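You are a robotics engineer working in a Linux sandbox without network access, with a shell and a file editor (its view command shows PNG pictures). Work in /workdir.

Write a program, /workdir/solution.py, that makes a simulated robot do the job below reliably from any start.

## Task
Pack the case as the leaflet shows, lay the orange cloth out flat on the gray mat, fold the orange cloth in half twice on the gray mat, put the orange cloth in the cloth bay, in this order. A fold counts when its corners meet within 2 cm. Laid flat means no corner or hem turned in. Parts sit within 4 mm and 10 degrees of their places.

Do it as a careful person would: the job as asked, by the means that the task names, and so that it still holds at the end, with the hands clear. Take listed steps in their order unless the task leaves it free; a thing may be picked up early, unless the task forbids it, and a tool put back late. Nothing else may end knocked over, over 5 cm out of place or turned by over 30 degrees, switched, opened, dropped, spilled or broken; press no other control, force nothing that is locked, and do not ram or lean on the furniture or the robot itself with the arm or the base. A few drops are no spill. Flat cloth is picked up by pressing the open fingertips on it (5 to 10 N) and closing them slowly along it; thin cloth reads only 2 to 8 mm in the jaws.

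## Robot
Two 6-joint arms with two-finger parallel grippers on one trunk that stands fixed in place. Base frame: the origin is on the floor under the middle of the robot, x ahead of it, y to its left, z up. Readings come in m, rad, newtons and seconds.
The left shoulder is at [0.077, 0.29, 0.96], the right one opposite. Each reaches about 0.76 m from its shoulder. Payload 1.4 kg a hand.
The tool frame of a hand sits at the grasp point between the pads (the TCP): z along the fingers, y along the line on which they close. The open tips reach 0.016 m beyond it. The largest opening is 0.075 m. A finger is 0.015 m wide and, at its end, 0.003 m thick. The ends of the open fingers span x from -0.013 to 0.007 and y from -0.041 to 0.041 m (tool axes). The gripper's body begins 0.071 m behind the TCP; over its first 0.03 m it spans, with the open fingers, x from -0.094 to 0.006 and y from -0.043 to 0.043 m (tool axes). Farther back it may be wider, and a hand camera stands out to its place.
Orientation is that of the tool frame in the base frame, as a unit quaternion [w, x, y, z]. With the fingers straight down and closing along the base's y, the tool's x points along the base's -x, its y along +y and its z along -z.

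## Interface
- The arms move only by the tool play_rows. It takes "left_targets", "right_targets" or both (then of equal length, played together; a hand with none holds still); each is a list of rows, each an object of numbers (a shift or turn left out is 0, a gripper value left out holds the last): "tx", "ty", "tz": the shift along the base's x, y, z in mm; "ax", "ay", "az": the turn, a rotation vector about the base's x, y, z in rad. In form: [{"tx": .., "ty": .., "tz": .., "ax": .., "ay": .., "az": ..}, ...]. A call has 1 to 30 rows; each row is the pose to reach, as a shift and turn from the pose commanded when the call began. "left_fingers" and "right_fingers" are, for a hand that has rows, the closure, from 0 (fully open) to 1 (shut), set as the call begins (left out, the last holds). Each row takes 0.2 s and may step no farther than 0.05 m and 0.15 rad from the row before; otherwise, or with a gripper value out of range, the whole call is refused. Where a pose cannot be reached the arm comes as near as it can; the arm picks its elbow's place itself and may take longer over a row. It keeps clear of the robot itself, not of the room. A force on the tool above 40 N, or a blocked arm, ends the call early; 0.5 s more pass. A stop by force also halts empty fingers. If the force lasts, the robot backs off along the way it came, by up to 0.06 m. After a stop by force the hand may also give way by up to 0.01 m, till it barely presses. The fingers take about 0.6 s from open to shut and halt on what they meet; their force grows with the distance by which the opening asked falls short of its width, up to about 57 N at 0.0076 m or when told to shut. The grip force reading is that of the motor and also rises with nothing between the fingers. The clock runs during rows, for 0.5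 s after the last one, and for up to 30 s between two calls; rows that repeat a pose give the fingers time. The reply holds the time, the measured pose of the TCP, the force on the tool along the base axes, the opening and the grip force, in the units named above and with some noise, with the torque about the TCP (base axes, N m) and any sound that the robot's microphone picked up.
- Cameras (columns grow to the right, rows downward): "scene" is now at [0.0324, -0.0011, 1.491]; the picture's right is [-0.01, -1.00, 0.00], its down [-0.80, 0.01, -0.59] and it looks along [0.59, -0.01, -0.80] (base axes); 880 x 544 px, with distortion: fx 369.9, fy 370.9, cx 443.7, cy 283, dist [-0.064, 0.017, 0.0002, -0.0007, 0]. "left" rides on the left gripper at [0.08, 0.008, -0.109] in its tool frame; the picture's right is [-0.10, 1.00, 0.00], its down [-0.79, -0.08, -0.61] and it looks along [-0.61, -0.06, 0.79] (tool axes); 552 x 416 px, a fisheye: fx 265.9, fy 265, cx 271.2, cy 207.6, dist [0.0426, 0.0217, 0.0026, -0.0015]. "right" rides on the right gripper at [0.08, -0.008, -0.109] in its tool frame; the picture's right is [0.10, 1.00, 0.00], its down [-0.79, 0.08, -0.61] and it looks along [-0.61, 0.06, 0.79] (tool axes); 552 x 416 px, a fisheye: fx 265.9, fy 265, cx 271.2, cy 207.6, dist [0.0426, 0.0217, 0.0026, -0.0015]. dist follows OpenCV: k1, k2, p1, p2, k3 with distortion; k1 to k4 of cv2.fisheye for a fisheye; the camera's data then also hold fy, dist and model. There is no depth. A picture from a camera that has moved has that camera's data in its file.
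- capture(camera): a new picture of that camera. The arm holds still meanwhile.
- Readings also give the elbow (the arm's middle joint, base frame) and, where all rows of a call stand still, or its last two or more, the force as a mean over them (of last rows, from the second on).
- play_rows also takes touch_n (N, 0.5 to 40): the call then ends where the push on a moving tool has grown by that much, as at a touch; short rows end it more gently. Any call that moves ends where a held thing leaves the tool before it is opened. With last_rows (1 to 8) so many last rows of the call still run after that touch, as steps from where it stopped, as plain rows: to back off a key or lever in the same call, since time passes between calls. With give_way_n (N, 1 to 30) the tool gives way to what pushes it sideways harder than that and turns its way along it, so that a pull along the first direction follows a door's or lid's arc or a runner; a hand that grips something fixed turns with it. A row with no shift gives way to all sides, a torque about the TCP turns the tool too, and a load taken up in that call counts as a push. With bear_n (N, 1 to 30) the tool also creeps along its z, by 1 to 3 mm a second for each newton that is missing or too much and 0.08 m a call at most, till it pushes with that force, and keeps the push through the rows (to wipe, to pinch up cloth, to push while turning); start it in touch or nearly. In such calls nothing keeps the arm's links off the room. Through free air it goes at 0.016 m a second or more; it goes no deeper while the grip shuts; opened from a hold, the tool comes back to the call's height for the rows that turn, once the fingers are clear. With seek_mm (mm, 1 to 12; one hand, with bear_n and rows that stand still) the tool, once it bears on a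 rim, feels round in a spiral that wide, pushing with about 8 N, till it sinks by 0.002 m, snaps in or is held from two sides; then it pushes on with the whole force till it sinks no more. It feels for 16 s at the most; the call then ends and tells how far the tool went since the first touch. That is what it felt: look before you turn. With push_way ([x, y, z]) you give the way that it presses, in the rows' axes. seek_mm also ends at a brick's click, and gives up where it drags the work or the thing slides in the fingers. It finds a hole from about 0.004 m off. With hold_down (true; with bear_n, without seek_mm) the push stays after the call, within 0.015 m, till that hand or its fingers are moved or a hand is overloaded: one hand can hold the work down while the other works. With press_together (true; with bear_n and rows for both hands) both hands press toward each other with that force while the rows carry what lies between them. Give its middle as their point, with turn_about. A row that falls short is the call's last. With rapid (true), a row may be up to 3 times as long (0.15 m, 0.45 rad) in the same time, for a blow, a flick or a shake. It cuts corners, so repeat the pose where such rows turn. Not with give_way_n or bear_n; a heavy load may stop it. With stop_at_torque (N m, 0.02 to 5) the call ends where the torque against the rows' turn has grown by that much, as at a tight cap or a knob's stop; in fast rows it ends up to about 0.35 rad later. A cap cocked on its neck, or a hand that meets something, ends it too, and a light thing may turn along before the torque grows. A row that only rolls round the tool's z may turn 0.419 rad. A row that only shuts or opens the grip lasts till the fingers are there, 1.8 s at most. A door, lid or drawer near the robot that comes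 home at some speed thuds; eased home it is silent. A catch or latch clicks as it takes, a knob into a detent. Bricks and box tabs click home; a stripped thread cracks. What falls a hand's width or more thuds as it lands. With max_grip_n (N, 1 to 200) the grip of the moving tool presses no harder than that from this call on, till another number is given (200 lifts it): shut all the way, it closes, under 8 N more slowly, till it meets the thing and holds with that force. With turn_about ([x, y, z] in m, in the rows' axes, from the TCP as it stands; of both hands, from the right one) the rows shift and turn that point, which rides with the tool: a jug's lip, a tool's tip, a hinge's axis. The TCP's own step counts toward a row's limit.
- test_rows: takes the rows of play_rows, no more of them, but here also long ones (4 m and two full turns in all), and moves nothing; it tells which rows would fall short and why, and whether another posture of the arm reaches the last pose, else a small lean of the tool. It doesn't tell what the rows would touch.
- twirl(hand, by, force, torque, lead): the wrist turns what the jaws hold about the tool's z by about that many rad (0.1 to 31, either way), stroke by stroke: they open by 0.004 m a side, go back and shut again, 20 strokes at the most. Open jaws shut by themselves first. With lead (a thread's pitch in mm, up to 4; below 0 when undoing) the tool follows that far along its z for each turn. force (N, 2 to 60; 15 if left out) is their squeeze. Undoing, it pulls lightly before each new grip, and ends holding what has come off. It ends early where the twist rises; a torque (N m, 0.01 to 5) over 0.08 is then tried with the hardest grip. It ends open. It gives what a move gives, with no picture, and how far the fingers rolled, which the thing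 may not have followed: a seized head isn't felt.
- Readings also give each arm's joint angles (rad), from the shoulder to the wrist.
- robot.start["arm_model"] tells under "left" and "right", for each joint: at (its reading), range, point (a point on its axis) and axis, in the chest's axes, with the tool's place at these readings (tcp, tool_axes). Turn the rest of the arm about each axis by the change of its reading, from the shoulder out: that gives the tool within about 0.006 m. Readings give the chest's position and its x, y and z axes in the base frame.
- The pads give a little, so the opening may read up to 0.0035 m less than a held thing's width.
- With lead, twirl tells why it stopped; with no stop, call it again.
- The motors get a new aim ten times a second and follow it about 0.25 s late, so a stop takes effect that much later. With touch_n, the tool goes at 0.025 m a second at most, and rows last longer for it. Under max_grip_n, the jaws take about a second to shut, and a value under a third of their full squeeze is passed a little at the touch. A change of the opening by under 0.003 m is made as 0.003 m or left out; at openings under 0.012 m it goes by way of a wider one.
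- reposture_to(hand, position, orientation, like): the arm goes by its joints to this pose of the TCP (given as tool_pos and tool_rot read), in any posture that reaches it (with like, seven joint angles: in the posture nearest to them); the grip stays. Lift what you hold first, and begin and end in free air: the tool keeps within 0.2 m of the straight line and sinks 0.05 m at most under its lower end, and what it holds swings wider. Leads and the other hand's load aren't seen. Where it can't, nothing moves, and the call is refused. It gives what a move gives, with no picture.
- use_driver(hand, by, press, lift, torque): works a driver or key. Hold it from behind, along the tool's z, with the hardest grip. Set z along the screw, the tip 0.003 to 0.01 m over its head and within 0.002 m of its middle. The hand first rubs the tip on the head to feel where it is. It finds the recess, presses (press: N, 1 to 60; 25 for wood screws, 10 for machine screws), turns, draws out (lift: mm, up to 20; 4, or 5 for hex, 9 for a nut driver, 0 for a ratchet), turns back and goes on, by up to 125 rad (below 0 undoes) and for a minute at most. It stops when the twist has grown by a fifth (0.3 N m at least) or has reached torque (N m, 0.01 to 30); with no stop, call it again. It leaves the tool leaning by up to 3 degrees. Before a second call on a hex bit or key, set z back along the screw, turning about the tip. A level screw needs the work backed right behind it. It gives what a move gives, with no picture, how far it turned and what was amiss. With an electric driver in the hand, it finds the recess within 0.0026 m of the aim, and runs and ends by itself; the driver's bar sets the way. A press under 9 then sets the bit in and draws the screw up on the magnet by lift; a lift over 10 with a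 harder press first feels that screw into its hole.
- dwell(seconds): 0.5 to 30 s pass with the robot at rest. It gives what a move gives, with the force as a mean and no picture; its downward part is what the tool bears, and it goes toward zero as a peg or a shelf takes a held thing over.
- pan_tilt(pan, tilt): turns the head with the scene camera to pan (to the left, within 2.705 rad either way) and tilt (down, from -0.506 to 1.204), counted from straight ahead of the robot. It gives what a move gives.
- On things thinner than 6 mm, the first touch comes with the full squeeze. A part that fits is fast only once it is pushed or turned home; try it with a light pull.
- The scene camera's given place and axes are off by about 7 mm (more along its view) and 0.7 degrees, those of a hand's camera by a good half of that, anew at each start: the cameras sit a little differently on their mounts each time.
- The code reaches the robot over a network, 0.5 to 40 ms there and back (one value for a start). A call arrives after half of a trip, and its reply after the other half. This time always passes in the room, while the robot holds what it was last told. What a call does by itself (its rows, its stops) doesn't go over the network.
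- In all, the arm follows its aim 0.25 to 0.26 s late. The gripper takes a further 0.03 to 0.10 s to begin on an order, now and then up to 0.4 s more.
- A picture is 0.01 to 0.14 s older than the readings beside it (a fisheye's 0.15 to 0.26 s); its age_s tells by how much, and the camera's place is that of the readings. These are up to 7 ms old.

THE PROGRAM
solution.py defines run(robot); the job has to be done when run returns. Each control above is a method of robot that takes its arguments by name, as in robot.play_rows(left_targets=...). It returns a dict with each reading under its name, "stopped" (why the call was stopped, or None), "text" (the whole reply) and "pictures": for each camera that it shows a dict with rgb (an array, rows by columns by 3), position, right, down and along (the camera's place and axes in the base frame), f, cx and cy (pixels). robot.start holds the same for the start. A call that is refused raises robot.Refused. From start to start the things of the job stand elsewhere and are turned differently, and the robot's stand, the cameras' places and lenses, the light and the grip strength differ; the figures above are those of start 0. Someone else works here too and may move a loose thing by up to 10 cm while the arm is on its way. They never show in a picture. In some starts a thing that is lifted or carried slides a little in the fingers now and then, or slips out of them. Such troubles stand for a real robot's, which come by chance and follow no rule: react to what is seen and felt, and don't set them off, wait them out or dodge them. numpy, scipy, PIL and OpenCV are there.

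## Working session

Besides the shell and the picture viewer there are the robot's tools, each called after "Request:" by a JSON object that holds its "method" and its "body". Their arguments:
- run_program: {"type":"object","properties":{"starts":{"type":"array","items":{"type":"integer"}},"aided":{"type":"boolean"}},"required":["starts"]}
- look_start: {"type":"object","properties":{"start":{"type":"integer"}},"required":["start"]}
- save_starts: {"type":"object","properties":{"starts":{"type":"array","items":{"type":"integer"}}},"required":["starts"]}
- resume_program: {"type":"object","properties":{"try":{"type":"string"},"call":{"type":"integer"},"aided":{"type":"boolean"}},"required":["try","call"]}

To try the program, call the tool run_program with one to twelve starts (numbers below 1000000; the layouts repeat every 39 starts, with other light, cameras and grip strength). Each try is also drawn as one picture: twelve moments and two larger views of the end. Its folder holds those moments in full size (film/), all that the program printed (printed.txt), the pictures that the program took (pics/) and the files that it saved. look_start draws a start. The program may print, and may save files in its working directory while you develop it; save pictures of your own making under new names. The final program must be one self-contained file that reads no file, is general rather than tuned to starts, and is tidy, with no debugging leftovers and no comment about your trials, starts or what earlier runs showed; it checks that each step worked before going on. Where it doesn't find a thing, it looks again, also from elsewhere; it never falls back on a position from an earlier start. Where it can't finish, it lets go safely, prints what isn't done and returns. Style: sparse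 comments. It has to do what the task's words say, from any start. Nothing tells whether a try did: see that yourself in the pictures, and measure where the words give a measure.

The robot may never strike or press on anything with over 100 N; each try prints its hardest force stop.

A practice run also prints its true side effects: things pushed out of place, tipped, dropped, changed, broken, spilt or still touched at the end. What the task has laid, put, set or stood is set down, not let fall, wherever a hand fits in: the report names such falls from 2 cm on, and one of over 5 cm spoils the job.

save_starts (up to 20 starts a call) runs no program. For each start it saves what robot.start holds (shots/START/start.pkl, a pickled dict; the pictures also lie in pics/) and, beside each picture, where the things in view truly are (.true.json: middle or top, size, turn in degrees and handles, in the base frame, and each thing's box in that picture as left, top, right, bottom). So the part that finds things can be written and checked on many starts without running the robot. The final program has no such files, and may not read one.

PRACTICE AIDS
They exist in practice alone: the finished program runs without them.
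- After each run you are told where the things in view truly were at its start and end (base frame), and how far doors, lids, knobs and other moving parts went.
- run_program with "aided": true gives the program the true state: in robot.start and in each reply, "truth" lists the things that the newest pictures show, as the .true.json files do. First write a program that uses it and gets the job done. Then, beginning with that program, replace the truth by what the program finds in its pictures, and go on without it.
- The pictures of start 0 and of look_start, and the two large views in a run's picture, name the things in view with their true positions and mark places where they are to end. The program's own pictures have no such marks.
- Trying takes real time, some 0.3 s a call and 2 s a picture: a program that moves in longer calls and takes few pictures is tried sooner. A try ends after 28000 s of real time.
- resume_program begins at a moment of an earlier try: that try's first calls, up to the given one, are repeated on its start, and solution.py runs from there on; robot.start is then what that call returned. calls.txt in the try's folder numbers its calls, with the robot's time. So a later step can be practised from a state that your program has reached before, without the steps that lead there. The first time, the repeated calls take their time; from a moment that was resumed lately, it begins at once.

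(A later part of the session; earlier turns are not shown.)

```bash
cd /workdir; cat src/h_pinch.py src/i_outline.py src/j_cloth.py
```

```text
NIB, JAWS = vec(0.0, 0.0, 0.014), 0.03
STIFFNESS = vec(75, 75, 75, 15, 15, 15)
# The hand as balls (tool x, y, z, radius), and the arm's as shares of its links (link, share, radius).
HAND_BALLS = np.array([(x, y, -0.085, 0.026) for x in (-0.076, -0.044, -0.012) for y in (-0.032, 0.0, 0.032)]
                      + [(-0.044, 0, -0.135, 0.04), (-0.03, 0, -0.045, 0.038), (-0.008, 0, -0.008, 0.022),
                         (0.045, 0, -0.118, 0.01), (0.086, 0, -0.116, 0.016)])
ARM_BALLS = ((0, 0.3, 0.055), (0, 0.65, 0.055), (1, 0.0, 0.055), (1, 0.35, 0.045), (1, 0.7, 0.045), (2, 0.0, 0.05),
             (2, 1.0, 0.053))
RADII = np.r_[HAND_BALLS[:, 3], [ball[2] for ball in ARM_BALLS]].astype(np.float32)
LEANS, ROLLS = (-0.3, -0.15, 0.0, 0.15, 0.3, 0.45, 0.6, 0.72), (-0.5, -0.25, 0.0, 0.25, 0.5)


def heading_of(way):
    return float(np.arctan2(way[1], way[0]))


def towards(angle):
    return vec(np.cos(angle), np.sin(angle), 0.0)


def nib_poses(point, angles):
    """For rows of yaw, lean and roll: the tool's poses that have the lowest edge of the shut fingertips at the point."""
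    R = Rotation.from_euler("ZYX", np.reshape(angles, (-1, 3)) * (1, -1, -1)).as_matrix() @ DOWN
    T = np.tile(np.eye(4), (len(R), 1, 1))
    T[:, :3, :3] = R
    T[:, :3, 3] = point - R @ NIB - (R[:, 2] @ (FINGER_FACE[:2] - NIB).T).min(1)[:, None] * UP
    return T


def lowering(yaw, way):
    """The sign of the roll that lowers the finger on this side."""
    return np.sign(towards(yaw + np.pi / 2) @ way)


def balls_of(arm, T):
    """The middles of the balls that stand for the arm, for each of the tool's poses."""
    joints = arm.chain.postures(T)[2]
    links = [joints[:, k] * (1 - share) + joints[:, k + 1] * share for k, share, _ in ARM_BALLS]
    hand = HAND_BALLS[:, :3] @ T[:, :3, :3].transpose(0, 2, 1) + T[:, None, :3, 3]
    return np.concatenate([hand, np.stack(links, 1)], 1).astype(np.float32)


def arms_apart(first, second):
    """The least gap between two arms, for each pose of the one with each of the other."""
    a, b = first.reshape(-1, 3) - first[0, 0], second.reshape(-1, 3) - first[0, 0]
    distance = np.sqrt(np.maximum(dot(a, a)[:, None] + dot(b, b) - 2 * a @ b.T, 0))
    return (distance.reshape(len(first), len(RADII), len(second), -1) - RADII[:, None, None] - RADII).min((1, 3))


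class Stances:
    """The ways in which a hand can have its tips at a point and slide on: rows of yaw, lean and roll, each with a cost."""

    def __init__(self, arm, point, angles, cost, slide=None):
        self.arm, self.point, self.slides = arm, point, [np.zeros(3)] + ([] if slide is None else [slide])
        margin = np.min([self._margins(nib_poses(point + slide, angles)) for slide in self.slides], 0)
        cost = cost + 0.4 * (np.maximum(0.3 - margin, 0) / 0.25) ** 2
        keep = np.flatnonzero(margin > 0.07)
        keep = keep[np.argsort(cost[keep])][:120]
        self.angles, self.T, self.cost = angles[keep], nib_poses(point, angles)[keep], cost[keep]

    def _margins(self, T):
        q, bend, _ = self.arm.chain.postures(T)
        q, limits = q - self.arm.errors[:6], self.arm.chain.limits
        return np.minimum(np.minimum(q - limits[:, 0], limits[:, 1] - q).min(1), bend - 0.34)

    def sound(self, k, room, opening, rise):
        near, poses = room.around(self.point, 0.3), [shifted(self.T[k], slide) for slide in self.slides]
        return (all(room.clearance(T, opening, near)[0] > 0.009 and room.over_case(T, opening) and self.arm.ease(T) > 0
                    for T in poses) and (not rise or self.arm.ease(shifted(poses[-1], rise * UP)) > -0.03))


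def best_stances(choices, room, opening, rise=0.0):
    """The cheapest stance of each hand that keeps it clear of the room and the other arm, and the cost of them."""
    if not all(len(choice.cost) for choice in choices):
        return None, np.inf
    total = choices[0].cost[:, None] + (choices[1].cost if len(choices) > 1 else 0.0)
    if len(choices) > 1:
        apart = arms_apart(*(balls_of(choice.arm, choice.T) for choice in choices))
        total = np.where(apart > 0.02, total + (np.maximum(0.045 - apart, 0) / 0.02) ** 2, np.inf)
    while np.isfinite(total.min()):
        picks = np.unravel_index(np.argmin(total), total.shape)
        unsound = [n for n, choice in enumerate(choices) if not choice.sound(picks[n], room, opening, rise)]
        if not unsound:
            return [choice.angles[k] for choice, k in zip(choices, picks)], float(total.min())
        for n in unsound:
            np.moveaxis(total, n, 0)[picks[n]] = np.inf
    return None, np.inf


class Handling:
    """How one or two hands pinch the cloth at the first of their points and carry it through the others.

    closings are the headings along which the fingers should close, turns how far the cloth has turned at each point;
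    held gives the stances of hands that hold it already, slides how far they go on from the last point, and dips, for
    each point, toward which side and how far they should roll."""

    def __init__(self, room, routes, closings=None, turns=None, held=None, slides=None, opening=JAWS, slack=0.45,
                 rolls=ROLLS, dips=None):
        self.arms, self.opening, self.slides, self.cost = list(routes), opening, slides or {}, np.inf
        self.routes = {arm: np.array(route) for arm, route in routes.items()}
        self.count, self.helpers = len(self.routes[self.arms[0]]), []
        self.rolls, self.dips = np.array(rolls), np.zeros((self.count, 3)) if dips is None else dips
        self.turns = turns or {arm: np.zeros(self.count) for arm in self.arms}
        starts = [([held[arm] for arm in self.arms], 0.0)] if held else self._starts(room, closings, slack)
        for first, cost in starts:
            angles, cost = self._follow(room, first, cost)
            if cost < self.cost:
                self.cost, self.angles = cost, {arm: np.array(angles)[:, n] for n, arm in enumerate(self.arms)}

    @property
    def feasible(self):
        return bool(np.isfinite(self.cost))

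    def _starts(self, room, closings, slack):
        grid = np.array(list(itertools.product(np.linspace(-slack, slack, 7), LEANS, (0.0,))))
        cost = (grid[:, 0] / slack) ** 2 + (grid[:, 1] / 0.9) ** 2
        slides = self.slides if self.count == 1 else {}
        choices = [[Stances(arm, self.routes[arm][0], grid + (wrap(closings[arm] + turn), 0, 0), cost, slides.get(arm))
                    for turn in (-np.pi / 2, np.pi / 2)] for arm in self.arms]
        return sorted((best_stances(both, room, self.opening, 0.03) for both in itertools.product(*choices)),
                      key=lambda start: start[1])

    def _follow(self, room, first, total):
        angles = [first]
        for k in range(1, self.count):
            if total >= self.cost:
                return None, np.inf
            choices, last = [], k == self.count - 1
            for n, arm in enumerate(self.arms):
                yaw, before = first[n][0] + self.turns[arm][k], angles[-1][n]
                wanted = vec(yaw, 0, towards(yaw + np.pi / 2) @ self.dips[k])
                steps = np.r_[-0.8, -0.4, -0.2, 0, 0.2, 0.4, 0.8, wanted[0] - before[0] + vec(-0.3, -0.15, 0, 0.15, 0.3)]
                options = np.array(list(itertools.product(before[0] + steps[np.abs(steps) < 1.1], LEANS, wanted[2] + self.rolls)))
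                change = options - before - (self.turns[arm][k] - self.turns[arm][k - 1], 0, 0)
                cost = ((options - wanted) / ((0.25, 0.8, 0.1) if last else (0.8, 1.0, 0.7))) ** 2 + (change / 0.9) ** 2
                choices.append(Stances(arm, self.routes[arm][k], options, cost.sum(1), self.slides.get(arm) if last else None))
            picks, cost = best_stances(choices, room, self.opening if last else 0.0, 0.03 * last)
            angles.append(picks)
            total += cost * (1 if last else 1 / self.count)
        return angles, total

    def assist(self, room, arm, point):
        """Adds the other hand, to bear on a point while this one takes hold, if there is room for it."""
        grid = np.array(list(itertools.product(np.linspace(-0.9, 0.9, 7), LEANS, arm.side * vec(0.45, 0.6))))
        choices = [Stances(own, self.routes[own][0], self.angles[own][:1], np.zeros(1)) for own in self.arms]
        picks = best_stances([*choices, Stances(arm, point, grid, np.sum(grid ** 2, 1))], room, self.opening, 0.03)[0]
        if picks:
            self.arms, self.helpers = [*self.arms, arm], [arm]
            self.routes[arm], self.angles[arm] = point[None], picks[-1][None]

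    def only(self, arm):
        own = copy.copy(self)
        own.arms = [arm]
        return own

    def shift(self, shifts):
        for arm, shift in shifts.items():
            self.routes[arm] = self.routes[arm] + shift

    def pose(self, arm, k, shift=0.0):
        return nib_poses(self.routes[arm][k] + shift, self.angles[arm][k])[0]

    def poses(self, keys, shift=0.0):
        return {arm: [self.pose(arm, k, shift) for k in keys] for arm in self.arms}

    def above(self, room, k, height, back=0.0):
        """Poses over one of the points, drawn back toward the shoulders, turned as little as may be from those there."""
        grid = np.array(list(itertools.product((-0.3, 0, 0.3), LEANS, ROLLS)))
        choices = []
        for arm in self.arms:
            options = grid + (self.angles[arm][k][0], 0, 0)
            way = (self.routes[arm][k] - arm.base) * (1, 1, 0)
            point = self.routes[arm][k] + height * UP - unit(way) * np.clip(norm(way) - 0.27, 0, back)
            choices.append(Stances(arm, point, options, np.sum((options - self.angles[arm][k]) ** 2, 1) / 0.2))
        picks = best_stances(choices, room, self.opening)[0] or [self.angles[arm][k] for arm in self.arms]
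        return {choice.arm: nib_poses(choice.point, row)[0] for choice, row in zip(choices, picks)}


def pressing(arm, T, force):
    """Joint angles to command so that the tool at this pose pushes with that force."""
    q = arm.joints_for(T, arm.aimed)[0]
    return q + force @ arm.chain.forward(q)[1][:3] / STIFFNESS


SOUND = 1.6


def line_through(points):
    """The middle of some points, the way in which they run from first to last, and how far they stray from it."""
    middle = points.mean(0)
    _, spreads, axes = np.linalg.svd(points - middle, full_matrices=False)
    return middle, axes[0] * np.sign(axes[0] @ (points[-1] - points[0])), spreads[1] / np.sqrt(len(points))


def crossing(first, second):
    steps = np.linalg.lstsq(np.c_[first[1], -second[1]], second[0] - first[0], rcond=None)[0]
    return first[0] + steps[0] * first[1]


class Corner:
    """A point of an outline, with the straight sides that meet there; flaw is low for a corner of the hem."""

    def __init__(self, rim, index, steps=np.arange(6, 34)):
        self.index, self.tip, self.parallax = index, rim[index], 0.0
        lines = [line_through(rim.take(index + way * steps, 0, mode="wrap")) for way in (-1, 1)]
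        self.sides = [line[1] for line in lines]
        self.inward = unit(sum(self.sides))
        self.angle = float(np.arccos(np.clip(self.sides[0] @ self.sides[1], -1, 1)))
        self.apex = crossing(*lines)
        self.blunt = norm(self.apex - self.tip)
        self.point = self.apex if self.blunt < 0.006 else self.tip
        self.flaw = abs(self.angle - np.pi / 2) / 0.35 + max(self.blunt - 0.003, 0) / 0.004 + sum(
            line[2] for line in lines) / 0.002

    @property
    def doubt(self):
        return min(self.flaw, 6.0) + max(self.parallax - 0.007, 0) / 0.005


def orange_in(view, site, xs, ys, z):
    """Which points of a level plane the view shows as cloth, and which it shows at all."""
    shade, seen = from_above(view, shades(view, site), z, xs, ys)
    orange = seen & (shade[..., 1] > 0.33) & (shade[..., 2] < 0.1 - 0.6 * shade[..., 1])
    orange = cv2.morphologyEx(orange.astype(np.uint8), cv2.MORPH_OPEN, np.ones((3, 3)))
    return cv2.morphologyEx(orange, cv2.MORPH_CLOSE, np.ones((5, 5))) > 0, seen


def polygon_area(points):
    return float(np.sum(np.cross(points, np.roll(points, -1, 0))[:, 2]) / 2)


class Outline:
    """The cloth's rim on a level plane, as a view shows it: points a millimetre apart, anticlockwise."""

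    def __init__(self, view, site, z=TABLE_Z):
        middle = site.poses["mat"][:3, 3]
        self.xs, self.ys = middle[0] + np.arange(-0.26, 0.3, 0.001), middle[1] + np.arange(-0.56, 0.44, 0.001)
        self.site, self.z = site, z
        self.orange, seen = orange_in(view, site, self.xs, self.ys, z + 0.001)
        self.free = ndimage.minimum_filter(seen, 25, mode="constant")
        found = max(cv2.findContours(self.orange.astype(np.uint8), cv2.RETR_EXTERNAL, cv2.CHAIN_APPROX_NONE)[0],
                    key=cv2.contourArea, default=np.zeros((1, 1, 2), np.int32))
        self.area, self.corners, self.rim = cv2.contourArea(found) * 1e-6, [], np.zeros((1, 3))
        if self.area < 0.002:
            return
        cells = found[:, 0, ::-1]
        rim = np.c_[self.xs[cells[:, 0]], self.ys[cells[:, 1]], np.full(len(cells), z)]
        rim = ndimage.gaussian_filter1d(rim, 1.0, 0, mode="wrap")
        rim = np.vstack([rim, rim[:1]])[::1 if polygon_area(rim) > 0 else -1]
        along = np.r_[0, np.cumsum(np.linalg.norm(np.diff(rim, axis=0), axis=1))]
        self.rim = np.column_stack([np.interp(np.arange(0, along[-1], 0.001), along, rim[:, k]) for k in range(3)])
        self.middle = self.rim.mean(0)  # DEV
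        back, on = (unit(np.roll(self.rim, way * 16, 0) - self.rim) for way in (1, -1))
        sharp = np.where(np.cross(on, back)[:, 2] > 0, dot(back, on), -1)
        peaks = (sharp == ndimage.maximum_filter1d(sharp, 25, mode="wrap")) & (sharp > -0.8)
        self.corners = [Corner(self.rim, index) for index in np.flatnonzero(peaks & self.free[self._cells(self.rim)])]

    def compare(self, others):
        """Notes how far each corner lies from its like in the other outlines; that grows with its height."""
        for corner in self.corners:
            corner.parallax = min([min([norm(corner.tip - like.tip) for like in other.corners
                                        if like.inward @ corner.inward > 0.6] + [0.025])
                                   for other in others if other.free[self._cells(corner.tip)]], default=0.012)

    def _cells(self, points):
        cells = np.round((points[..., :2] - (self.xs[0], self.ys[0])) / 0.001).astype(int)
        return np.clip(cells[..., 0], 0, len(self.xs) - 1), np.clip(cells[..., 1], 0, len(self.ys) - 1)

    def mismatch(self, view, point, reach):
        """The share of the plane near a point in which another view differs: there the cloth is raised, or has moved."""
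        steps = np.arange(-reach, reach + 0.0005, 0.001)
        orange, seen = orange_in(view, self.site, point[0] + steps, point[1] + steps, self.z + 0.001)
        near = np.dstack(np.meshgrid(steps, steps, indexing="ij"))
        seen &= np.linalg.norm(near, axis=2) < reach
< truncated lines 278-280 >
..., margin):
        return bool(self.site.within("mat", self.rim, MAT_HALF + margin).all())

    def thickest(self):
        """Points well inside the cloth, the farthest from its rim first."""
        depth = ndimage.distance_transform_edt(self.orange)[::10, ::10]
        cells = np.argwhere(depth > 12)
        cells = 10 * cells[np.argsort(-depth[depth > 12])]
        points = np.c_[self.xs[cells[:, 0]], self.ys[cells[:, 1]], np.full(len(cells), self.z)]
        return points[apart(points, 0.035, 6)] if len(points) else points

    def ears(self):
        """Where a cloth that lies open has a corner turned in: the middle of each crease, with the hems that point beyond it."""
        box, ears = cv2.boxPoints(cv2.minAreaRect(np.float32(self.rim[:, :2]))), []
        for way in box - box.mean(0) if self.area > max(0.6 * SIDE ** 2, 0.84 * cv2.contourArea(box)) else ():
            ear = Corner(self.rim, np.argmax(self.rim[:, :2] @ way), np.arange(45, 100))
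            ear = Corner(self.rim, np.argmin(np.linalg.norm(self.rim - ear.apex, axis=1)), np.arange(45, 100))
            if (0.006 < (ear.tip - ear.apex) @ ear.inward < 0.05 and abs(ear.angle - np.pi / 2) < 0.45
                    and not any(corner.flaw < SOUND and norm(corner.tip - ear.tip) < 0.025 for corner in self.corners)):
                ears.append(ear)
        return ears

    def along(self, first, second):
        """How far it is along the rim from one corner on to another."""
        return (second.index - first.index) % len(self.rim) / 1000

    def quad(self):
        """The four corners that span the most, anticlockwise from the near right one; None unless they span the whole."""
        corners = max(itertools.combinations(self.corners, 4), default=None,
                      key=lambda four: polygon_area(np.array([corner.point for corner in four])))
        if corners is None or abs(polygon_area(np.array([corner.point for corner in corners])) / self.area - 1) > 0.12:
            return None
        first = int(np.argmin([corner.point[0] + corner.point[1] for corner in corners]))
        return corners[first:] + corners[:first]


def sides_of(quad):
    """The lengths of the right, far, left and near sides."""
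    return np.array([norm(quad[k - 3].point - quad[k].point) for k in range(4)])


SIDE, FROM_HEM, FROM_SIDE, EMPTY, FRICTION, PUSH, FORCE = 0.265, 0.023, 0.012, 0.0006, 0.9, 2.0, 7.0


def curve(start, end, height, shape):
    """Points from the start to the end, by rows of the share of the way and the share of the height."""
    runs, heights = np.array(shape, float).T
    return start + np.outer(runs, end - start) + np.outer(heights * height, UP)


RISING = ((0, 0), (0, 0.12), (0.1, 0.4), (0.3, 0.7), (0.6, 0.95), (1, 1))
TRAILING = ((0, 1), (0, 0.91), (0.17, 0.82), (0.35, 0.71), (0.57, 0.53), (0.8, 0.32), (1.07, 0.11), (1.06, 0.08), (1, 0))
OVERTURNING = (*TRAILING[:6], (0.88, 0.24), (0.8, 0.15), (0.66, 0.06), (0.6, 0))
TURNING = ((0, 0), (0.08, 0.25), (0.24, 0.62), (0.42, 0.94), (0.58, 1), (0.74, 0.72), (0.9, 0.3), (1, 0))


class Grip:
    """Where to pinch a corner so that the ridge in the fingers runs along its hem to the next corner, or the last."""

    def __init__(self, corner, onward):
        self.along = unit(corner.inward + (1 if onward else -1) * np.cross(corner.inward, UP))
        self.into = unit(corner.inward - (1 if onward else -1) * np.cross(corner.inward, UP))
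        self.point = corner.point + FROM_HEM * self.into + FROM_SIDE * self.along


class Hands:
    """Both hands' ways with the cloth."""

    def __init__(self, rig, bodies):
        guard = np.mgrid[0.176:0.177, -0.44:0.441:0.011, TABLE_Z:0.87:0.012].reshape(3, -1).T
        self.rig, self.site, self.room = rig, rig.site, Room(rig.site, [guard, *bodies])
        self.arms = (rig.left, rig.right)
        self.mat = rig.site.poses["mat"][:3, 3] + TABLE_Z * UP
        self.outline, self.wary = None, True

    def stand_by(self, arms):
        """Sends the hands to the sides of the mat, where their cameras look at it."""
        grid = np.array(list(itertools.product((-0.9, -0.6, -0.3, 0, 0.3, 0.6, 0.9), LEANS, ROLLS)))
        cost = np.sum(((grid - (0, 0.6, 0)) / (0.6, 0.2, 0.7)) ** 2, 1)
        posts = [Stances(arm, vec(min(self.mat[0], 0.38), self.mat[1] + 0.28 * arm.side, 1.0),
                         grid - (arm.side * np.pi / 2, 0, 0), cost) for arm in arms]
        if goals := {post.arm: post.T[0] for post in posts if norm(post.arm.at - post.T[0, :3, 3]) > 0.03}:
            self.rig.go(goals, OPEN)

    def survey(self):
        """The cloth's outline; unless it lies on the mat, with the arms out of the way and from more than one side."""
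        self.rig.face(self.mat - (0, 0.06, 0))
        self.outline = Outline(self.rig.scene(), self.site)
        for aside in (-0.3, 0.15):
            if not self.outline.on_mat(0.05):
                self.rig.park(self.arms)
                self.rig.face(self.mat + (0, aside, 0))
                self.outline = max(self.outline, Outline(self.rig.scene(), self.site), key=lambda outline: outline.area)
        self.truth = true_cloth(self.rig)  # DEV
        log('area %.3f' % (self.outline.area / SIDE ** 2), ' '.join('%s(%d,%d a%d f%.1f)' % ('x' if self.truth is None or self.truth[0] is None or (d := np.linalg.norm((self.truth[0] - c.point)[:, :2], axis=1)).min() > 0.01 else d.argmin(), *(c.point - self.mat)[:2] * 1000, np.degrees(c.angle), c.flaw) for c in self.outline.corners), (sides_of(q) * 1000).astype(int) if (q := self.outline.quad()) else '')  # DEV
        return self.outline

    def look_from_the_sides(self):
        self.stand_by(self.arms)
        self.outline.compare([Outline(self.rig.look(arm), self.site) for arm in self.arms])
        log('parallax', [int(c.parallax * 1000) for c in self.outline.corners])  # DEV

    @staticmethod
    def check(stopped):
        if stopped:
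            raise Setback(stopped)

    def bear(self, handling, k, steps, opening=None, push=0.0):
        """Presses down near one of the points, by steps of a shift for each hand and a force."""
        self.rig.play({arm: [pressing(arm, handling.pose(arm, k, shifts.get(arm, 0) - 0.002 * UP), push - newtons * UP)
                             for shifts, newtons in steps] for arm in handling.arms}, opening, free=False)

    def glide(self, routes, newtons):
        """Slides the pressing fingers through their poses, pushing ahead by what friction holds them back."""
        counts, paths = np.max([self.rig.counts(poses, 0.009) for poses in routes.values()], 0), {}
        for arm, poses in routes.items():
            rows = [(nudged(T, share * gap(T, on)), unit(gap(T, on)[:3])) for T, on, count in zip(poses, poses[1:], counts)
                    for share in np.arange(1, count + 1) / count]
            paths[arm] = [pressing(arm, shifted(T, -0.002 * UP), newtons * (FRICTION * way - UP))
                          for T, way in rows + [rows[-1], rows[-1], (poses[-1], 0.0)]]
        self.rig.play(paths, free=False)
        for a, poses in routes.items(): log('  slid', a.name, (gap(poses[0], a.T)[:3] * 1000).round(), (gap(poses[0], poses[-1])[:3] * 1000).round(), a.force)  # DEV

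    def slide(self, handling, k, shifts, newtons=3.0):
        self.glide({arm: [handling.pose(arm, k), handling.pose(arm, k, shift)] for arm, shift in shifts.items()}, newtons)
        handling.shift(shifts)

    def come_down(self, handling):
        """Goes down to the first points, unless the cloth no longer lies there as it was seen."""
        rig, arms = self.rig, handling.arms
        self.check(not handling.feasible and "the cloth is out of reach")
        log('press', [(a.name, ((handling.routes[a][0] - self.mat) * 1000).astype(int)[:2].tolist(), handling.angles[a][0].round(2).tolist(), handling.angles[a][-1].round(2).tolist()) for a in arms], 'cost', handling.cost)  # DEV
        if idle := [arm for arm in self.arms if arm not in arms and arm.at[0] > 0.15]:
            rig.park(idle)
        self.check(rig.go(handling.above(self.room, 0, 0.17, 0.06), {arm: handling.opening * (arm not in handling.helpers) for arm in arms}))
        self.check(rig.play(rig.lines({arm: [T] for arm, T in handling.above(self.room, 0, 0.09).items()}, 0.03, 1)))
        change = max(self.outline.mismatch(rig.look(arm), handling.routes[arm][0], 0.05) for arm in arms)
        log('  change', change)  # DEV
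        self.wary = not self.wary or change < 0.3
        self.check(not self.wary and "the cloth was moved")
        self.check(rig.play(rig.lines({arm: [handling.pose(arm, 0, height * UP) for height in (0.03, 0.012, 0.005)]
                                       for arm in arms}, 0.03, 1)))

    def press(self, handling, newtons):
        self.come_down(handling)
        self.bear(handling, 0, [({}, newtons * share) for share in (0, 0.5, 1, 1)])
        for a in handling.arms: log('  pressed', a.name, 'miss', (gap(handling.pose(a, 0), a.T) * 1000).round(1)[:3], 'F', a.force)  # DEV
        peek(self, 'pressed', handling.arms)  # DEV

    def pinch(self, handling):
        """Takes up a ridge of the top layer."""
        self.press(handling, 7.0)
        self.bear(handling, 0, [({}, 7.0)], 0.0)
        self.test_grip(handling, {})

    def plough(self, handling, thickness, pinned=None):
        """Takes up all the layers at a side: the outer finger, skimming the mat, closes on the inner one at the first point.

        If a point is to be pinned, the other hand bears on it meanwhile, so that the layers don't slide on each other."""
        arm, wide, inward = handling.arms[0], handling.opening, handling.into
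        self.check(not handling.feasible and "the cloth is out of reach")
        openings = np.r_[np.linspace(wide, 0.0125, round((wide - 0.0125) / 0.009) + 1), 0]
        stance = handling.angles[arm][0]
        rolls = lowering(stance[0], -inward) * thickness / np.maximum(openings - 0.0015, 0.012)
        stance[2] = rolls[0]
        if pinned is not None:
            handling.assist(self.room, next(other for other in self.arms if other is not arm), pinned)
        handling.shift({arm: -wide / 2 * inward})
        self.press(handling, FORCE)
        own = handling.only(arm)
        for opening, stance[2] in zip(openings[1:], rolls[1:]):
            self.bear(own, 0, [({arm: (wide - opening) / 2 * inward}, FORCE)], opening, PUSH * inward)
            peek(self, 'closing', handling.arms)  # DEV
        handling.shift({arm: wide / 2 * inward})
        for helper in handling.helpers:
            peek(self, 'held', handling.arms)  # DEV
            self.withdraw(handling.only(helper))
        handling.arms = [arm]
        self.test_grip(handling, {arm: -inward})

    def test_grip(self, handling, outward):
        self.rig.play(self.rig.lines(handling.poses([0], 0.001 * UP), rest=1), free=False)
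        for a in handling.arms: log('  shut', a.name, a.width, a.squeeze)  # DEV
        peek(self, 'shut', handling.arms)  # DEV
        if any(arm.width < EMPTY for arm in handling.arms):
            self.open_out(handling, 0, outward)
            self.withdraw(handling, 0)
            raise Setback("the cloth was not pinched")

    def carry(self, handling, first=1, last=None, step=0.025):
        """Follows the routes; after a stop, from the next point on."""
        last = handling.count - 1 if last is None else last
        self.check(not handling.feasible and "the way is out of reach")
        for _ in range(3):
            stopped = self.rig.play(self.rig.lines(handling.poses(range(first, last + 1)), step, 1))
            for a in handling.arms: log('  carried', a.name, a.width, a.squeeze, 'miss', (gap(handling.pose(a, last), a.T) * 1000).round(1)[:3], 'F', a.force)  # DEV
            if not stopped:
                return
            nearest = np.argmin(sum(np.linalg.norm(handling.routes[arm] - arm.at, axis=1) for arm in handling.arms))
            first = int(np.clip(nearest + 1, first, last))
        raise Setback(stopped)

    def land(self, handling, k, newtons):
        """Presses down on what lies under one of the points."""
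        for arm in handling.arms:
            point, roll = handling.routes[arm][k], handling.angles[arm][k, 2]
            handling.shift({arm: (self.site.floor(point) + arm.width / 2 * abs(np.sin(roll)) - point[2]) * UP})
        self.bear(handling, k, [({}, 0), ({}, newtons)])

    def open_out(self, handling, k, outward, newtons=3.0):
        """Bears down and opens so that the outer fingers alone move, which draws the ridges flat."""
        self.land(handling, k, newtons)
        shifts = {arm: way * handling.opening / 2 for arm, way in outward.items()}
        for share in (0.5, 1):
            self.bear(handling, k, [({arm: shift * share for arm, shift in shifts.items()}, newtons)], handling.opening * share)
        handling.shift(shifts)
        peek(self, 'opened', handling.arms)  # DEV

    def sweep(self, handling):
        """Lets go of a hem that was turned over, stands the fingers up around its flap and strokes that out."""
        (arm,), rig = handling.arms, self.rig
        ahead, rolled = unit(handling.slides[arm] * (1, 1, 0)), handling.pose(arm, -1)
        aside = rolled[:3, 1] * np.sign(rolled[2, 1]) * (abs(rolled[2, 1]) > 0.2)
        for opening in (0.012, 0.024):
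            rig.play(rig.lines({arm: [shifted(rolled, opening / 2 * aside)]}), opening, free=False)
        peek(self, 'let go', handling.arms)  # DEV
        handling.angles[arm][-1, 2] = 0.0
        rig.play(rig.lines({arm: [handling.pose(arm, -1, 0.004 * ahead * norm(aside) + 0.001 * UP)]}, rest=1), free=False)
        peek(self, 'upright', handling.arms)  # DEV
        handling.shift(handling.slides)
        self.carry(handling, handling.count - 1, step=0.01)
        peek(self, 'swept', handling.arms)  # DEV

    def withdraw(self, handling, k=-1):
        rig, arms = self.rig, handling.arms
        near, far = handling.above(self.room, k, 0.09), handling.above(self.room, k, 0.17, 0.06)
        rig.play(rig.lines({arm: [handling.pose(arm, k, 0.03 * UP), near[arm], far[arm]] for arm in arms}))
        self.stand_by(arms)

    def clear(self):
        """From wherever they stand, the hands set down what they hold and go back."""
        rig = self.rig
        if holding := [arm for arm in self.arms if EMPTY < arm.width < 0.009]:
            with contextlib.suppress(Unfinished):
                rig.play(rig.lines({arm: [shifted(arm.T, min(self.site.floor(arm.at) + 0.035 - arm.at[2], 0) * UP)]
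                                    for arm in holding}))
            rig.hold(holding, JAWS)
        for arm in self.arms:
            for height in (0.03, 0.06, 0.06):
                with contextlib.suppress(Unfinished):
                    if arm.at[2] < 0.9:
                        rig.move(arm, [shifted(arm.T, height * (UP + 0.3 * unit((arm.base - arm.at) * (arm.at[0] > 0.3))))])
        self.stand_by(self.arms)
```

```bash
cd /workdir; cat src/k_spread.py src/l_fold.py src/m_main.py
```

```text
SPAN = SIDE - 2 * FROM_SIDE - 0.01
SQUARE = SIDE / 2 * np.array([(-1, -1, 0), (1, -1, 0), (1, 1, 0), (-1, 1, 0)])


class Spreader:
    """Lays the cloth out flat on the mat."""

    def __init__(self, hands):
        self.hands, self.rig, self.room = hands, hands.rig, hands.room
        x, y = hands.mat[0], np.clip(0.065, hands.mat[1] - 0.045, hands.mat[1] + 0.05)
        near = max(0.26, x - 0.145)
        self.courses = {1: (vec(min(x + 0.19, near + 0.3), y, TABLE_Z), vec(near, y, TABLE_Z)),
                        -1: (vec(max(0.2, x - 0.21), y, TABLE_Z), vec(min(x + 0.125, 0.51), y, TABLE_Z))}
        nearest = np.clip(x - 0.15, 0.235, 0.28) + SIDE / 2
        self.bounds = (vec(nearest, max(y - 0.015, hands.mat[1] - 0.045), TABLE_Z),
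                       vec(nearest + 0.008, min(y + 0.015, hands.mat[1] + 0.055), TABLE_Z))
        self.chance = np.random.default_rng(0)
        self.tucks, self.areas = 0, []
        self.begin()

    def begin(self, shunned=(), doubt=0.0, drawn=None):
        """Notes that the cloth lies anew: at which points not to take it next, and which corner was drawn into reach."""
        self.shunned, self.doubt, self.drawn, self.brushed, self.pulls = shunned, doubt, drawn, [], 0

    def dragging(self, grip, goal, partner):
        """One hand presses on a corner and slides it over the table, till its hem points to another place."""
        shares = np.linspace(0, 1, 4)
        turns = shares * wrap(heading_of(partner - goal) - heading_of(grip.along))
        route = np.linspace(grip.point + 0.005 * (grip.along - grip.into), goal, 4)
        return min((Handling(self.room, {arm: route}, {arm: heading_of(route[1] - arm.base) - turns[-1] / 2 + np.pi / 2},
                             {arm: turns}, opening=0.014, slack=0.6, rolls=(0,)) for arm in self.hands.arms),
                   key=lambda handling: handling.cost)

    def drag(self, handling):
        self.hands.press(handling, 4.0)
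        self.hands.glide(handling.poses(range(handling.count)), 4.0)
        self.begin(drawn=handling.drawn)
        self.hands.withdraw(handling)

    def lifting(self, left, right, over):
        """Both hands take a corner each and lift the cloth, to lay it with the same face up at these corners or turned over."""
        grips = dict(zip(self.hands.arms, (left, right)))
        ahead = vec(np.sign(np.cross(left.along, left.into)[2]), 0, 0)
        span = min(norm(left.point - right.point), SPAN - 0.012)
        start, end = self.courses[-ahead[0] if over else ahead[0]]
        way = curve(start, end, SIDE - 0.002, OVERTURNING if over else TRAILING)
        routes, turns = {}, {}
        for arm, grip in grips.items():
            beside = vec(0, arm.side * span / 2, 0)
            routes[arm] = [*curve(grip.point, 0.7 * start + 0.3 * end + beside, SIDE * 1.04, RISING),
                           0.4 * start + 0.6 * end + beside + 0.12 * UP, way[-1] + beside + (0, 0.01 * arm.side, 0) - 0.015 * ahead]
            turns[arm] = vec(0, 0, 0.25, 0.6, 0.9, 1, 1, 1) * wrap(-arm.side * np.pi / 2 - heading_of(grip.along))
        handling = Handling(self.room, routes, {arm: heading_of(grip.into) for arm, grip in grips.items()}, turns, slack=0.3)
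        handling.ahead, handling.way, handling.over = ahead, way, over
        return handling

    def stretch(self, handling):
        """Moves the hands apart till the hem hangs straight, or the cloth holds them back; returns their span."""
        rig, (left, right) = self.rig, handling.arms
        span = norm(handling.routes[left][5] - handling.routes[right][5])
        for wider in np.linspace(span, SPAN, 2 + int((SPAN - span) / 0.014))[1:]:
            poses = {arm: handling.pose(arm, 5, (0, arm.side * (wider - span) / 2, 0)) for arm in handling.arms}
            stopped = rig.play(rig.lines({arm: [T] for arm, T in poses.items()}, rest=1), free=False)
            behind = sum(arm.side * (apply(poses[arm], NIB) - apply(arm.T, NIB))[1] for arm in handling.arms)
            if stopped or behind > 0.009 or min(left.width, right.width) < EMPTY:
                log('   stretch', wider, 'behind', behind, left.width, right.width)  # DEV
                return wider - behind
        return SPAN

    def lay(self, lift):
        hands, arms = self.hands, lift.arms
        hands.pinch(lift)
        hands.carry(lift, 1, 5, 0.03)
        span = max(self.stretch(lift), 0.21)
        peek(hands, 'hanging')  # DEV
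        routes, rest = {}, {}
        for arm in arms:
            beside = vec(0, arm.side * (span / 2 - 0.001), 0.002)
            routes[arm] = [lift.routes[arm][5] * (1, 0, 1) + (0, lift.way[0, 1] + beside[1], 0), *(lift.way + beside)]
            rest[arm] = np.full(len(routes[arm]), lift.angles[arm][0, 0] + lift.turns[arm][5] - lift.angles[arm][5, 0])
        down = Handling(self.room, routes, turns=rest, held={arm: lift.angles[arm][5] for arm in arms},
                        slides={arm: -0.022 * lift.ahead for arm in arms})
        log('down', down.cost, [down.angles[a][[1, -1]].round(2).tolist() for a in down.arms] if np.isfinite(down.cost) else '')  # DEV
        hands.carry(down, 1, 1)
        hands.carry(down, 2, step=0.04)
        peek(hands, 'landed')  # DEV
        hands.open_out(down, -1, {arm: -lift.ahead for arm in arms})
        hands.slide(down, -1, {arm: -0.003 * lift.ahead + (0, 0.004 * arm.side, 0) for arm in arms})
        self.begin([route[-1] + 0.06 * lift.ahead * lift.over for route in down.routes.values()], 4.0 if lift.over else 1.0)
        hands.withdraw(down)

    def fetching(self, arm, point, into):
        """One hand lifts the cloth at a point and trails it across the mat."""
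        middle, ahead = vec(min(self.hands.mat[0], 0.38), self.hands.mat[1], TABLE_Z + 0.002), vec(0, arm.side, 0)
        start, end = middle - 0.09 * ahead, middle + 0.15 * ahead
        route = [*curve(vec(*point[:2], self.hands.site.floor(point)), start, 0.28, RISING), *curve(start, end, 0.28, TRAILING)[3:]]
        turns = np.clip(np.arange(len(route)) / 4 - 0.25, 0, 1) * wrap(heading_of(-ahead) - heading_of(into))
        return Handling(self.room, {arm: route}, {arm: heading_of(into)}, {arm: turns}, slides={arm: 0.015 * ahead})

    def fetch(self, outline, corners):
        """Shakes the cloth up, or brings it back to the mat: by the first of these corners in reach, else by its middle."""
        holds = [(grip.point, grip.into) for corner in corners for grip in (Grip(corner, True), Grip(corner, False))]
        for point, into in holds + [(point, towards(turn)) for point in outline.thickest() for turn in (0, np.pi / 2)]:
            fetch = min((self.fetching(arm, point, into) for arm in self.hands.arms), key=lambda handling: handling.cost)
            if fetch.feasible:
                log('DO fetch', fetch.cost)  # DEV
                self.hands.pinch(fetch)
                self.hands.carry(fetch, step=0.03)
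                self.hands.open_out(fetch, -1, {arm: unit(slide) for arm, slide in fetch.slides.items()})
                self.begin(drawn=((0, 1), fetch.routes[fetch.arms[0]][-1]))
                self.hands.withdraw(fetch)
                return
        raise Setback("the cloth is not seen or out of reach")

    def brush(self, outline):
        """Strokes outward over a corner that may be turned in on top; tells whether there was one."""
        for ear in outline.ears() if self.tucks else ():
            route = np.array([ear.tip + (ear.blunt + 0.018) * ear.inward, ear.apex - 0.005 * ear.inward]) + 0.003 * UP
            if all(norm(ear.apex - point) > 0.08 for point in self.brushed):
                self.brushed.append(ear.apex)
                stroke = min((Handling(self.room, {arm: route}, {arm: heading_of(ear.inward)}, opening=0.0, slack=0.6, rolls=(0,))
                              for arm in self.hands.arms), key=lambda handling: handling.cost)
                log('BRUSH', (ear.apex - self.hands.mat)[:2], ear.blunt, stroke.cost)  # DEV
                if stroke.feasible:
                    self.hands.come_down(stroke)
                    self.hands.carry(stroke, 0, step=0.012)
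                    self.hands.withdraw(stroke)
                    return True
        return False

    def misses(self, quad):
        """The way from each corner to its place in the nearest square that lies on the mat and in easy reach."""
        points = np.array([corner.point for corner in quad])
        own = points - points.mean(0)
        turn = np.arctan2(np.cross(SQUARE, own)[:, 2].sum(), dot(SQUARE, own).sum())
        return np.clip(points.mean(0), *self.bounds) + SQUARE @ rot_z(np.clip(turn, -0.05, 0.05)).T - points

    def smoothing(self, pulls):
        """Both hands press on a corner each and slide it by a shift."""
        options = []
        for arms in (self.hands.arms, self.hands.arms[::-1]):
            chosen = {arm: pulls[arms.index(arm)] for arm in self.hands.arms}
            points = {arm: corner.point + 0.018 * corner.inward for arm, (corner, _) in chosen.items()}
            options.append(Handling(self.room, {arm: [point] for arm, point in points.items()},
                                    {arm: heading_of(point - arm.base) + np.pi / 2 for arm, point in points.items()},
                                    slides={arm: shift for arm, (_, shift) in chosen.items()}, opening=0.012, slack=1.5))
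        log('   smoothing', [round(h.cost, 1) for h in options])  # DEV
        return min(options, key=lambda handling: handling.cost)

    def smooth(self, outline, needed):
        """Draws the side that gains the most by it taut and toward its place; tells whether any was worth it."""
        quad = outline.quad()
        if (not quad or self.pulls > 5 or outline.area < 0.78 * SIDE ** 2 or sides_of(quad).min() < SIDE - 0.05
                or any(corner.flaw > 3 for corner in quad) or any(ear.blunt > 0.012 for ear in outline.ears())):
            return False
        misses, options = self.misses(quad), []
        for k in range(4):
            along = unit(quad[k].point - quad[k - 1].point)
            outward, shifts = np.cross(along, UP), misses[[k - 1, k]]
            gain = (shifts[1] - shifts[0]) @ along + 0.5 * np.maximum(shifts @ outward - 0.004, 0).sum()
            shifts = shifts - np.outer(np.minimum(shifts @ outward, 0), outward) + np.outer((-0.0015, 0.0015), along)
            options.append((gain, list(zip((quad[k - 1], quad[k]), shifts))))
        log('gains', [int(g * 1000) for g, _ in options], (misses[:, :2] * 1000).astype(int).tolist())  # DEV
        for gain, pulls in sorted(options, key=lambda option: -option[0]):
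            if gain > (0.003 if needed else 0.009 + 0.0015 * self.pulls) and (handling := self.smoothing(pulls)).feasible:
                self.pulls += 1
                self.hands.press(handling, 3.0)
                self.hands.slide(handling, 0, handling.slides)
                self.hands.withdraw(handling)
                return True
        return False

    def pairs(self, outline):
        """Pairs of corners that may be the ends of one hem, the likeliest first, each with its doubt."""
        shunned = [(point, self.doubt) for point in self.shunned] + [(ear.tip, 3.0) for ear in outline.ears()]
        ranked = [(pair[0].doubt + pair[1].doubt + abs(outline.along(*pair) - 0.25) / 0.035
                   + sum(doubt for point, doubt in shunned for corner in pair if norm(corner.point - point) < 0.05)
                   - (4 if self.drawn and any(norm(pair[k].point - self.drawn[1]) < 0.05 for k in self.drawn[0]) else 0), *pair)
                  for pair in itertools.permutations(outline.corners, 2)
                  if 0.07 < norm(pair[0].point - pair[1].point) < 1.45 * SIDE]
        return sorted(ranked, key=lambda pair: pair[0])

    def rearrange(self, outline):
        """Lifts and lays the cloth by its likeliest hem, or first draws that hem within reach of both hands.

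        A corner that stays turned in after that lies underneath with a set crease; turning the cloth over brings it up."""
        self.hands.look_from_the_sides()
        self.tucks = self.tucks + 1 if outline.ears() else 0
        over = self.tucks > 0 and self.tucks % 2 == 0
        self.areas = [*self.areas[-2:], outline.area / SIDE ** 2]
        stalled = len(self.areas) == 3 and np.ptp(self.areas) < 0.07 and not over
        best, pairs = (np.inf, None), [] if stalled else self.pairs(outline)[:4]
        log('pairs', [(round(float(d), 1), outline.corners.index(a), outline.corners.index(b)) for d, a, b in pairs])  # DEV
        for doubt, first, second in pairs:
            if doubt >= best[0]:
                break
            grips = Grip(first, True), Grip(second, False)
            lift = min(self.lifting(*grips, over), self.lifting(*grips[::-1], over), key=lambda handling: handling.cost)
            log('  lift', lift.cost)  # DEV
            options = [(doubt + 0.1 * lift.cost, self.lay, lift)]
            if lift.cost > 4 and outline.area < 0.6 * SIDE ** 2:
                k = int(np.argmin([grip.point[1] for grip in grips]))
                left = grips[1 - k].point
                goal = vec(np.clip(left[0] + 0.06, 0.3, 0.43), max(min(left[1] - 0.22, 0.02), self.hands.mat[1] - 0.16), TABLE_Z)
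                if norm(goal - grips[k].point) > 0.05:
                    drag = self.dragging(grips[k], goal, left)
                    drag.drawn = (k,), goal
                    options.append((doubt + (1.2 if self.drawn else 0.4) + 0.02 * drag.cost, self.drag, drag))
            best = min(best, *options, key=lambda option: option[0])
        if best[1] is None:
            self.areas = []
            self.fetch(outline, sorted(outline.corners, key=lambda corner: corner.doubt + self.chance.uniform(0, 1)))
        else:
            log('DO', best[1].__name__, best[0], 'OVER' * over)  # DEV
            best[1](best[2])


def is_flat(outline):
    quad = outline.quad()
    return bool(quad and outline.area > 0.93 * SIDE ** 2 and sides_of(quad).min() > SIDE - 0.017
                and all(corner.flaw < SOUND for corner in quad) and outline.on_mat(0.006))


STEPS = 60
DOUBLING = np.array([(-0.02, 0, 0.22), (0.04, 0, 0.188), (0.1, 0, 0.158), (0.144, 0, 0.125), (0.137, 0, 0.099),
                     (0.107, 0, 0.079), (0.062, 0, 0.052), (0.019, 0, 0.021), (0.012, 0, 0.002)])
DRAWING = np.array([(0.012, 0.195, 0.005), (0.012, 0.16, 0.045), (0.012, 0.12, 0.055), (0.005, 0.04, 0.045),
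                    (0, -0.02, 0.018), (0, -0.048, 0.005)])
STOW_J, STOW_H, FOLD_J, FOLD_H, TRAIL, OVER, LOWER_HALF = 0.03, 0.005, 0.04, 0.0009, 0.7, 0.012, 0.125
# The shortest and the longest that the right, far, left and near sides of a true fold are.
HALVED = np.array([(0.117, 0.256, 0.117, 0.252), (0.141, 0.283, 0.141, 0.276)])
QUARTERED = np.array([(0.123, 0.115, 0.115, 0.119), (0.15, 0.148, 0.144, 0.143)])


def is_folded(outline, bounds):
    """Whether the outline has such sides; layers whose corners miss each other by 2 cm make one of them 1 cm longer."""
    quad, sides = outline.quad(), bounds.mean(0)
    return bool(quad and np.all(np.clip(sides_of(quad), *bounds) == sides_of(quad))
                and abs(outline.area / (sides[0] * sides[1]) - 1) < 0.1 and outline.on_mat(0.012))


class Folder:
    """Folds the flat cloth twice and puts it in its bay. A quad's corners count from the near right one."""

    def __init__(self, hands):
        self.hands, self.rig, self.room = hands, hands.rig, hands.room
        self.bay = apply(hands.site.poses["case"], vec(*BAY, BAY_Z))

    def halving(self, quad):
        """Both hands lift the cloth by its near hem, trail its far half on the mat and come back over that."""
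        grips = {self.rig.left: Grip(quad[3], True), self.rig.right: Grip(quad[0], False)}
        x, y, _ = self.hands.mat
        middle = vec(max(0.305, x - 0.135), np.clip(0.07, y - 0.05, y + 0.045), TABLE_Z)
        routes, turns = {}, {}
        for arm, grip in grips.items():
            hem = middle + (0, arm.side * (SIDE / 2 - FROM_SIDE - 0.003), 0.002)
            routes[arm] = [*curve(grip.point, hem - (0.04, 0, 0), 0.245, RISING), *(hem + DOUBLING)]
            turns[arm] = np.minimum(np.arange(len(routes[arm])) / 4, 1) * wrap(-arm.side * np.pi / 2 - heading_of(grip.along))
        return Handling(self.room, routes, {arm: heading_of(grip.into) for arm, grip in grips.items()}, turns,
                        slides={arm: vec(-0.02, 0, 0) for arm in grips}, slack=0.2)

    def misses(self, fold):
        """How far each hand's landing is from where the corner under it is seen to lie, and whether both are seen.

        Only a part of a miss to the side is made up for, since that skews the crease."""
        corners, misses = Outline(self.rig.scene(), self.hands.site).corners, {}
        true_cloth(self.rig, 'trailed')  # DEV
        for arm, route in fold.routes.items():
            expected = route[-1] + (-DOUBLING[-1, 0], arm.side * FROM_SIDE, 0)
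            seen = [(corner.point - expected) * (1, 1, 0) for corner in corners
                    if corner.flaw < 2 and corner.inward @ vec(1, -arm.side, 0) > 1.2 and norm(corner.point - expected) < 0.06]
            if seen:
                misses[arm] = min(seen, key=norm)
        log('   misses', {a.name: (m[:2] * 1000).round().tolist() for a, m in misses.items()})  # DEV
        left, right = (misses.get(arm, sum(misses.values(), np.zeros(3))) for arm in fold.arms)
        excess, aside = vec(0, max(left[1] - right[1] - 0.005, 0) / 2, 0), vec(0, 0.2 * (left[1] + right[1]), 0)
        return dict(zip(fold.arms, (left - excess - aside, right + excess - aside))), len(misses) == 2

    def halve(self, fold):
        hands, turn = self.hands, fold.count - 5
        hands.pinch(fold)
        hands.carry(fold, 1, 5, 0.03)
        peek(hands, 'hanging')  # DEV
        for again in (True, True, False):
            hands.carry(fold, 6, turn, 0.03)
            misses, sound = self.misses(fold)
            if sound or not again:
                break
            self.rig.play(self.rig.lines(fold.poses(range(turn, 4, -1), 0.015 * UP), rest=2))
        fold.shift(misses)
        hands.carry(fold, turn + 1, step=0.015)
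        peek(hands, 'arrived')  # DEV
        hands.open_out(fold, -1, {arm: vec(-1, 0, 0) for arm in fold.arms})
        hands.withdraw(fold)

    @staticmethod
    def across(quad, right, left):
        """Points of the right and the left side, this far from their near corners."""
        near_right, far_right, far_left, near_left = (corner.point for corner in quad)
        return near_right + right * unit(far_right - near_right), near_left + left * unit(far_left - near_left)

    def quartering(self, quad):
        """The left hand takes both layers of the right side over to the left one, with its fingertips trailing."""
        arm, (start, end) = self.rig.left, self.across(quad, 0.061, 0.063)
        into = unit(end - start)
        route = curve(start + (FOLD_J - 0.004) * into, end - (FOLD_J - OVER) * into + 0.008 * UP, 0.095, TURNING)
        fold = Handling(self.room, {arm: route}, {arm: heading_of(into)}, slides={arm: 0.05 * into + 0.004 * UP},
                        opening=FOLD_J, slack=0.15, dips=np.outer((0, 0, 0.2, 0.5, 0.8, 1, 1, 1), TRAIL * into))
        fold.into, fold.corner = into, quad[3].point
        return fold

    def extent(self, fold):
        """Where the cloth begins and ends along its near side, counted from the corner that stays."""
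        rim = Outline(self.rig.scene(), self.hands.site).rim - fold.corner
        strip = rim[np.abs(rim @ np.cross(fold.into, UP) - 0.019) < 0.011] @ fold.into
        ends = [np.median(end) if len(end) else 0.0 for end in (strip[strip < -0.06], strip[strip > -0.03])]
        log('   extent', np.round(ends, 4) * 1000)  # DEV
        return ends

    def quarter(self, fold):
        """Turns the side over, then draws it on till the crease has rolled to the middle."""
        hands = self.hands
        hands.plough(fold, FOLD_H)
        hands.carry(fold, 1, 4, 0.02)
        crease, hem = self.extent(fold)
        if hem - crease > 0.19:
            self.rig.play(self.rig.lines(fold.poses([3, 2, 1, 0]), 0.02))
            hands.open_out(fold, 0, {self.rig.left: -fold.into})
            hands.withdraw(fold, 0)
            raise Setback("the lower layer stayed behind")
        true_cloth(self.rig, 'top')  # DEV
        fold.shift({self.rig.left: 0.012 * UP})
        hands.carry(fold, 5, step=0.02)
        for _ in range(3):
            surplus = hem - self.extent(fold)[0] - LOWER_HALF
            true_cloth(self.rig, 'arrived')  # DEV
            if not 0.001 < surplus < 0.03:
                break
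            fold.shift({self.rig.left: min(1.8 * surplus, 0.016) * fold.into})
            hands.carry(fold, fold.count - 1, step=0.01)
        fold.shift({self.rig.left: -0.012 * UP})
        hands.carry(fold, fold.count - 1, step=0.01)
        hands.sweep(fold)
        hands.withdraw(fold)

    def stowing(self, quad):
        """The right hand takes the stack by its last crease and draws it over the case's wall, so that it never hangs."""
        arm, (crease, hems) = self.rig.right, self.across(quad, 0.066, 0.05)
        into = unit(quad[3].point + quad[2].point - quad[1].point - quad[0].point)
        grip = crease + (STOW_J - 0.005) * into
        route = [grip, grip + 0.014 * UP, *apply(self.hands.site.poses["case"], DRAWING + (*BAY, BAY_Z))]
        turns = np.clip(np.arange(len(route)) - 1, 0, 1) * wrap(np.pi / 2 - heading_of(into))
        stow = Handling(self.room, {arm: route}, {arm: heading_of(into)}, {arm: turns}, opening=STOW_J, slack=0.2)
        stow.into, stow.corner = into, hems - 0.032 * into
        return stow

    def stow(self, stow):
        hands = self.hands
        hands.plough(stow, STOW_H, stow.corner)
        hands.carry(stow, step=0.02)
        peek(hands, 'arrived')  # DEV
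        hands.open_out(stow, -1, {self.rig.right: vec(0, -1, 0)})
        hands.withdraw(stow)

    def stowed(self):
        """Whether the folded cloth lies inside its bay."""
        self.rig.park([self.rig.right])
        self.rig.face(self.bay)
        outline = Outline(self.rig.scene(), self.hands.site, BAY_Z + 0.004)
        true_cloth(self.rig, 'bay')  # DEV
        if outline.area < 0.2 * SIDE ** 2:
            return False
        own = apply(inverse(self.hands.site.poses["case"]), outline.rim)[:, :2] - BAY
        log('in bay', outline.area / SIDE ** 2, own.min(0), own.max(0), sides_of(q) if (q := outline.quad()) else '')  # DEV
        quad = outline.quad()
        if FORCE_REDO and FORCE_REDO.pop(): return False  # DEV
        return bool(np.all(np.abs(own) < BAY_HALF + 0.004) and quad and sides_of(quad)[3] < 0.143)


class ClothJob:
    """Takes the cloth from a heap to its bay; each step is chosen by how the cloth is seen to lie."""

    def __init__(self, rig, bodies):
        self.hands = Hands(rig, bodies)
        self.spreader, self.folder = Spreader(self.hands), Folder(self.hands)
        self.folds = 0

    def step(self):
        """Tells whether the cloth is stowed."""
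        outline, folder, folds = self.hands.survey(), self.folder, self.folds
        quad = outline.quad()
        if folds == 2 and is_folded(outline, QUARTERED) and (stow := folder.stowing(quad)).feasible:
            checkpoint('f2', self.hands.rig)  # DEV
            inspect(self.hands, quad)  # DEV
            folder.stow(stow)
            return folder.stowed()
        if folds and is_folded(outline, HALVED) and (fold := folder.quartering(quad)).feasible:
            checkpoint('f1', self.hands.rig)  # DEV
            self.folds = 2
            folder.quarter(fold)
            return False
        self.folds = 0
        if folds and outline.area < 0.7 * SIDE ** 2:
            log('BADFOLD', folds)  # DEV
            print("The fold is not true; starting over.")
            self.spreader.areas = []
            self.spreader.begin([corner.point for corner in quad[1:3]] if quad else (), 4.0)
            if outline.area < 0.4 * SIDE ** 2:
                self.spreader.fetch(outline, quad[3:] if quad else [])
                return False
        ready = is_flat(outline) and (fold := folder.halving(quad)).feasible
        if self.spreader.smooth(outline, not ready):
            return False
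        if ready:
            checkpoint('flat', self.hands.rig)  # DEV
            self.folds = 1
            folder.halve(fold)
        elif not self.spreader.brush(outline):
            self.spreader.rearrange(outline)
        return False

    def do(self):
        hands, setbacks = self.hands, 0
        hands.stand_by(hands.arms)
        for _ in range(STEPS):
            _now[0] - T0[0] > LIMIT and DEVSTOP()  # DEV
            try:
                if self.step():
                    return
                setbacks = 0
            except (Setback, Unfinished) as setback:
                log('SETBACK', setback)  # DEV
                print("Trying again:", setback)
                hands.clear()
                if (setbacks := setbacks + 1) > 7:
                    break
        raise Unfinished("the cloth is not folded and stowed")


def run(robot):
    rig, packer, job = Rig(robot), None, None
    try:
        views = rig.calibrate()
        packer = Packer(rig)
        packer.do(views)
        checkpoint('packed', rig)  # DEV
        T0[0] = _now[0]  # DEV
        rig.park([rig.right], OPEN)
        job = ClothJob(rig, [part.body()[::3] for part in packer.parts])
        job.do()
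        print("The case is packed and the cloth lies folded in its bay.")
    except (Setback, Unfinished, robot.Refused) as reason:
        log(traceback.format_exc())  # DEV
        loose = [row[0] for step in LEAFLET for row in step] if packer is None else [
            part.name for part in packer.parts if not part.packed]
        print("Stopped: %s. Not done: %sthe cloth." % (reason, "".join("the %s, " % name for name in loose)))
        with contextlib.suppress(Setback, Unfinished, robot.Refused):
            if job:
                job.hands.clear()
            elif packer:
                packer.give_up()
```

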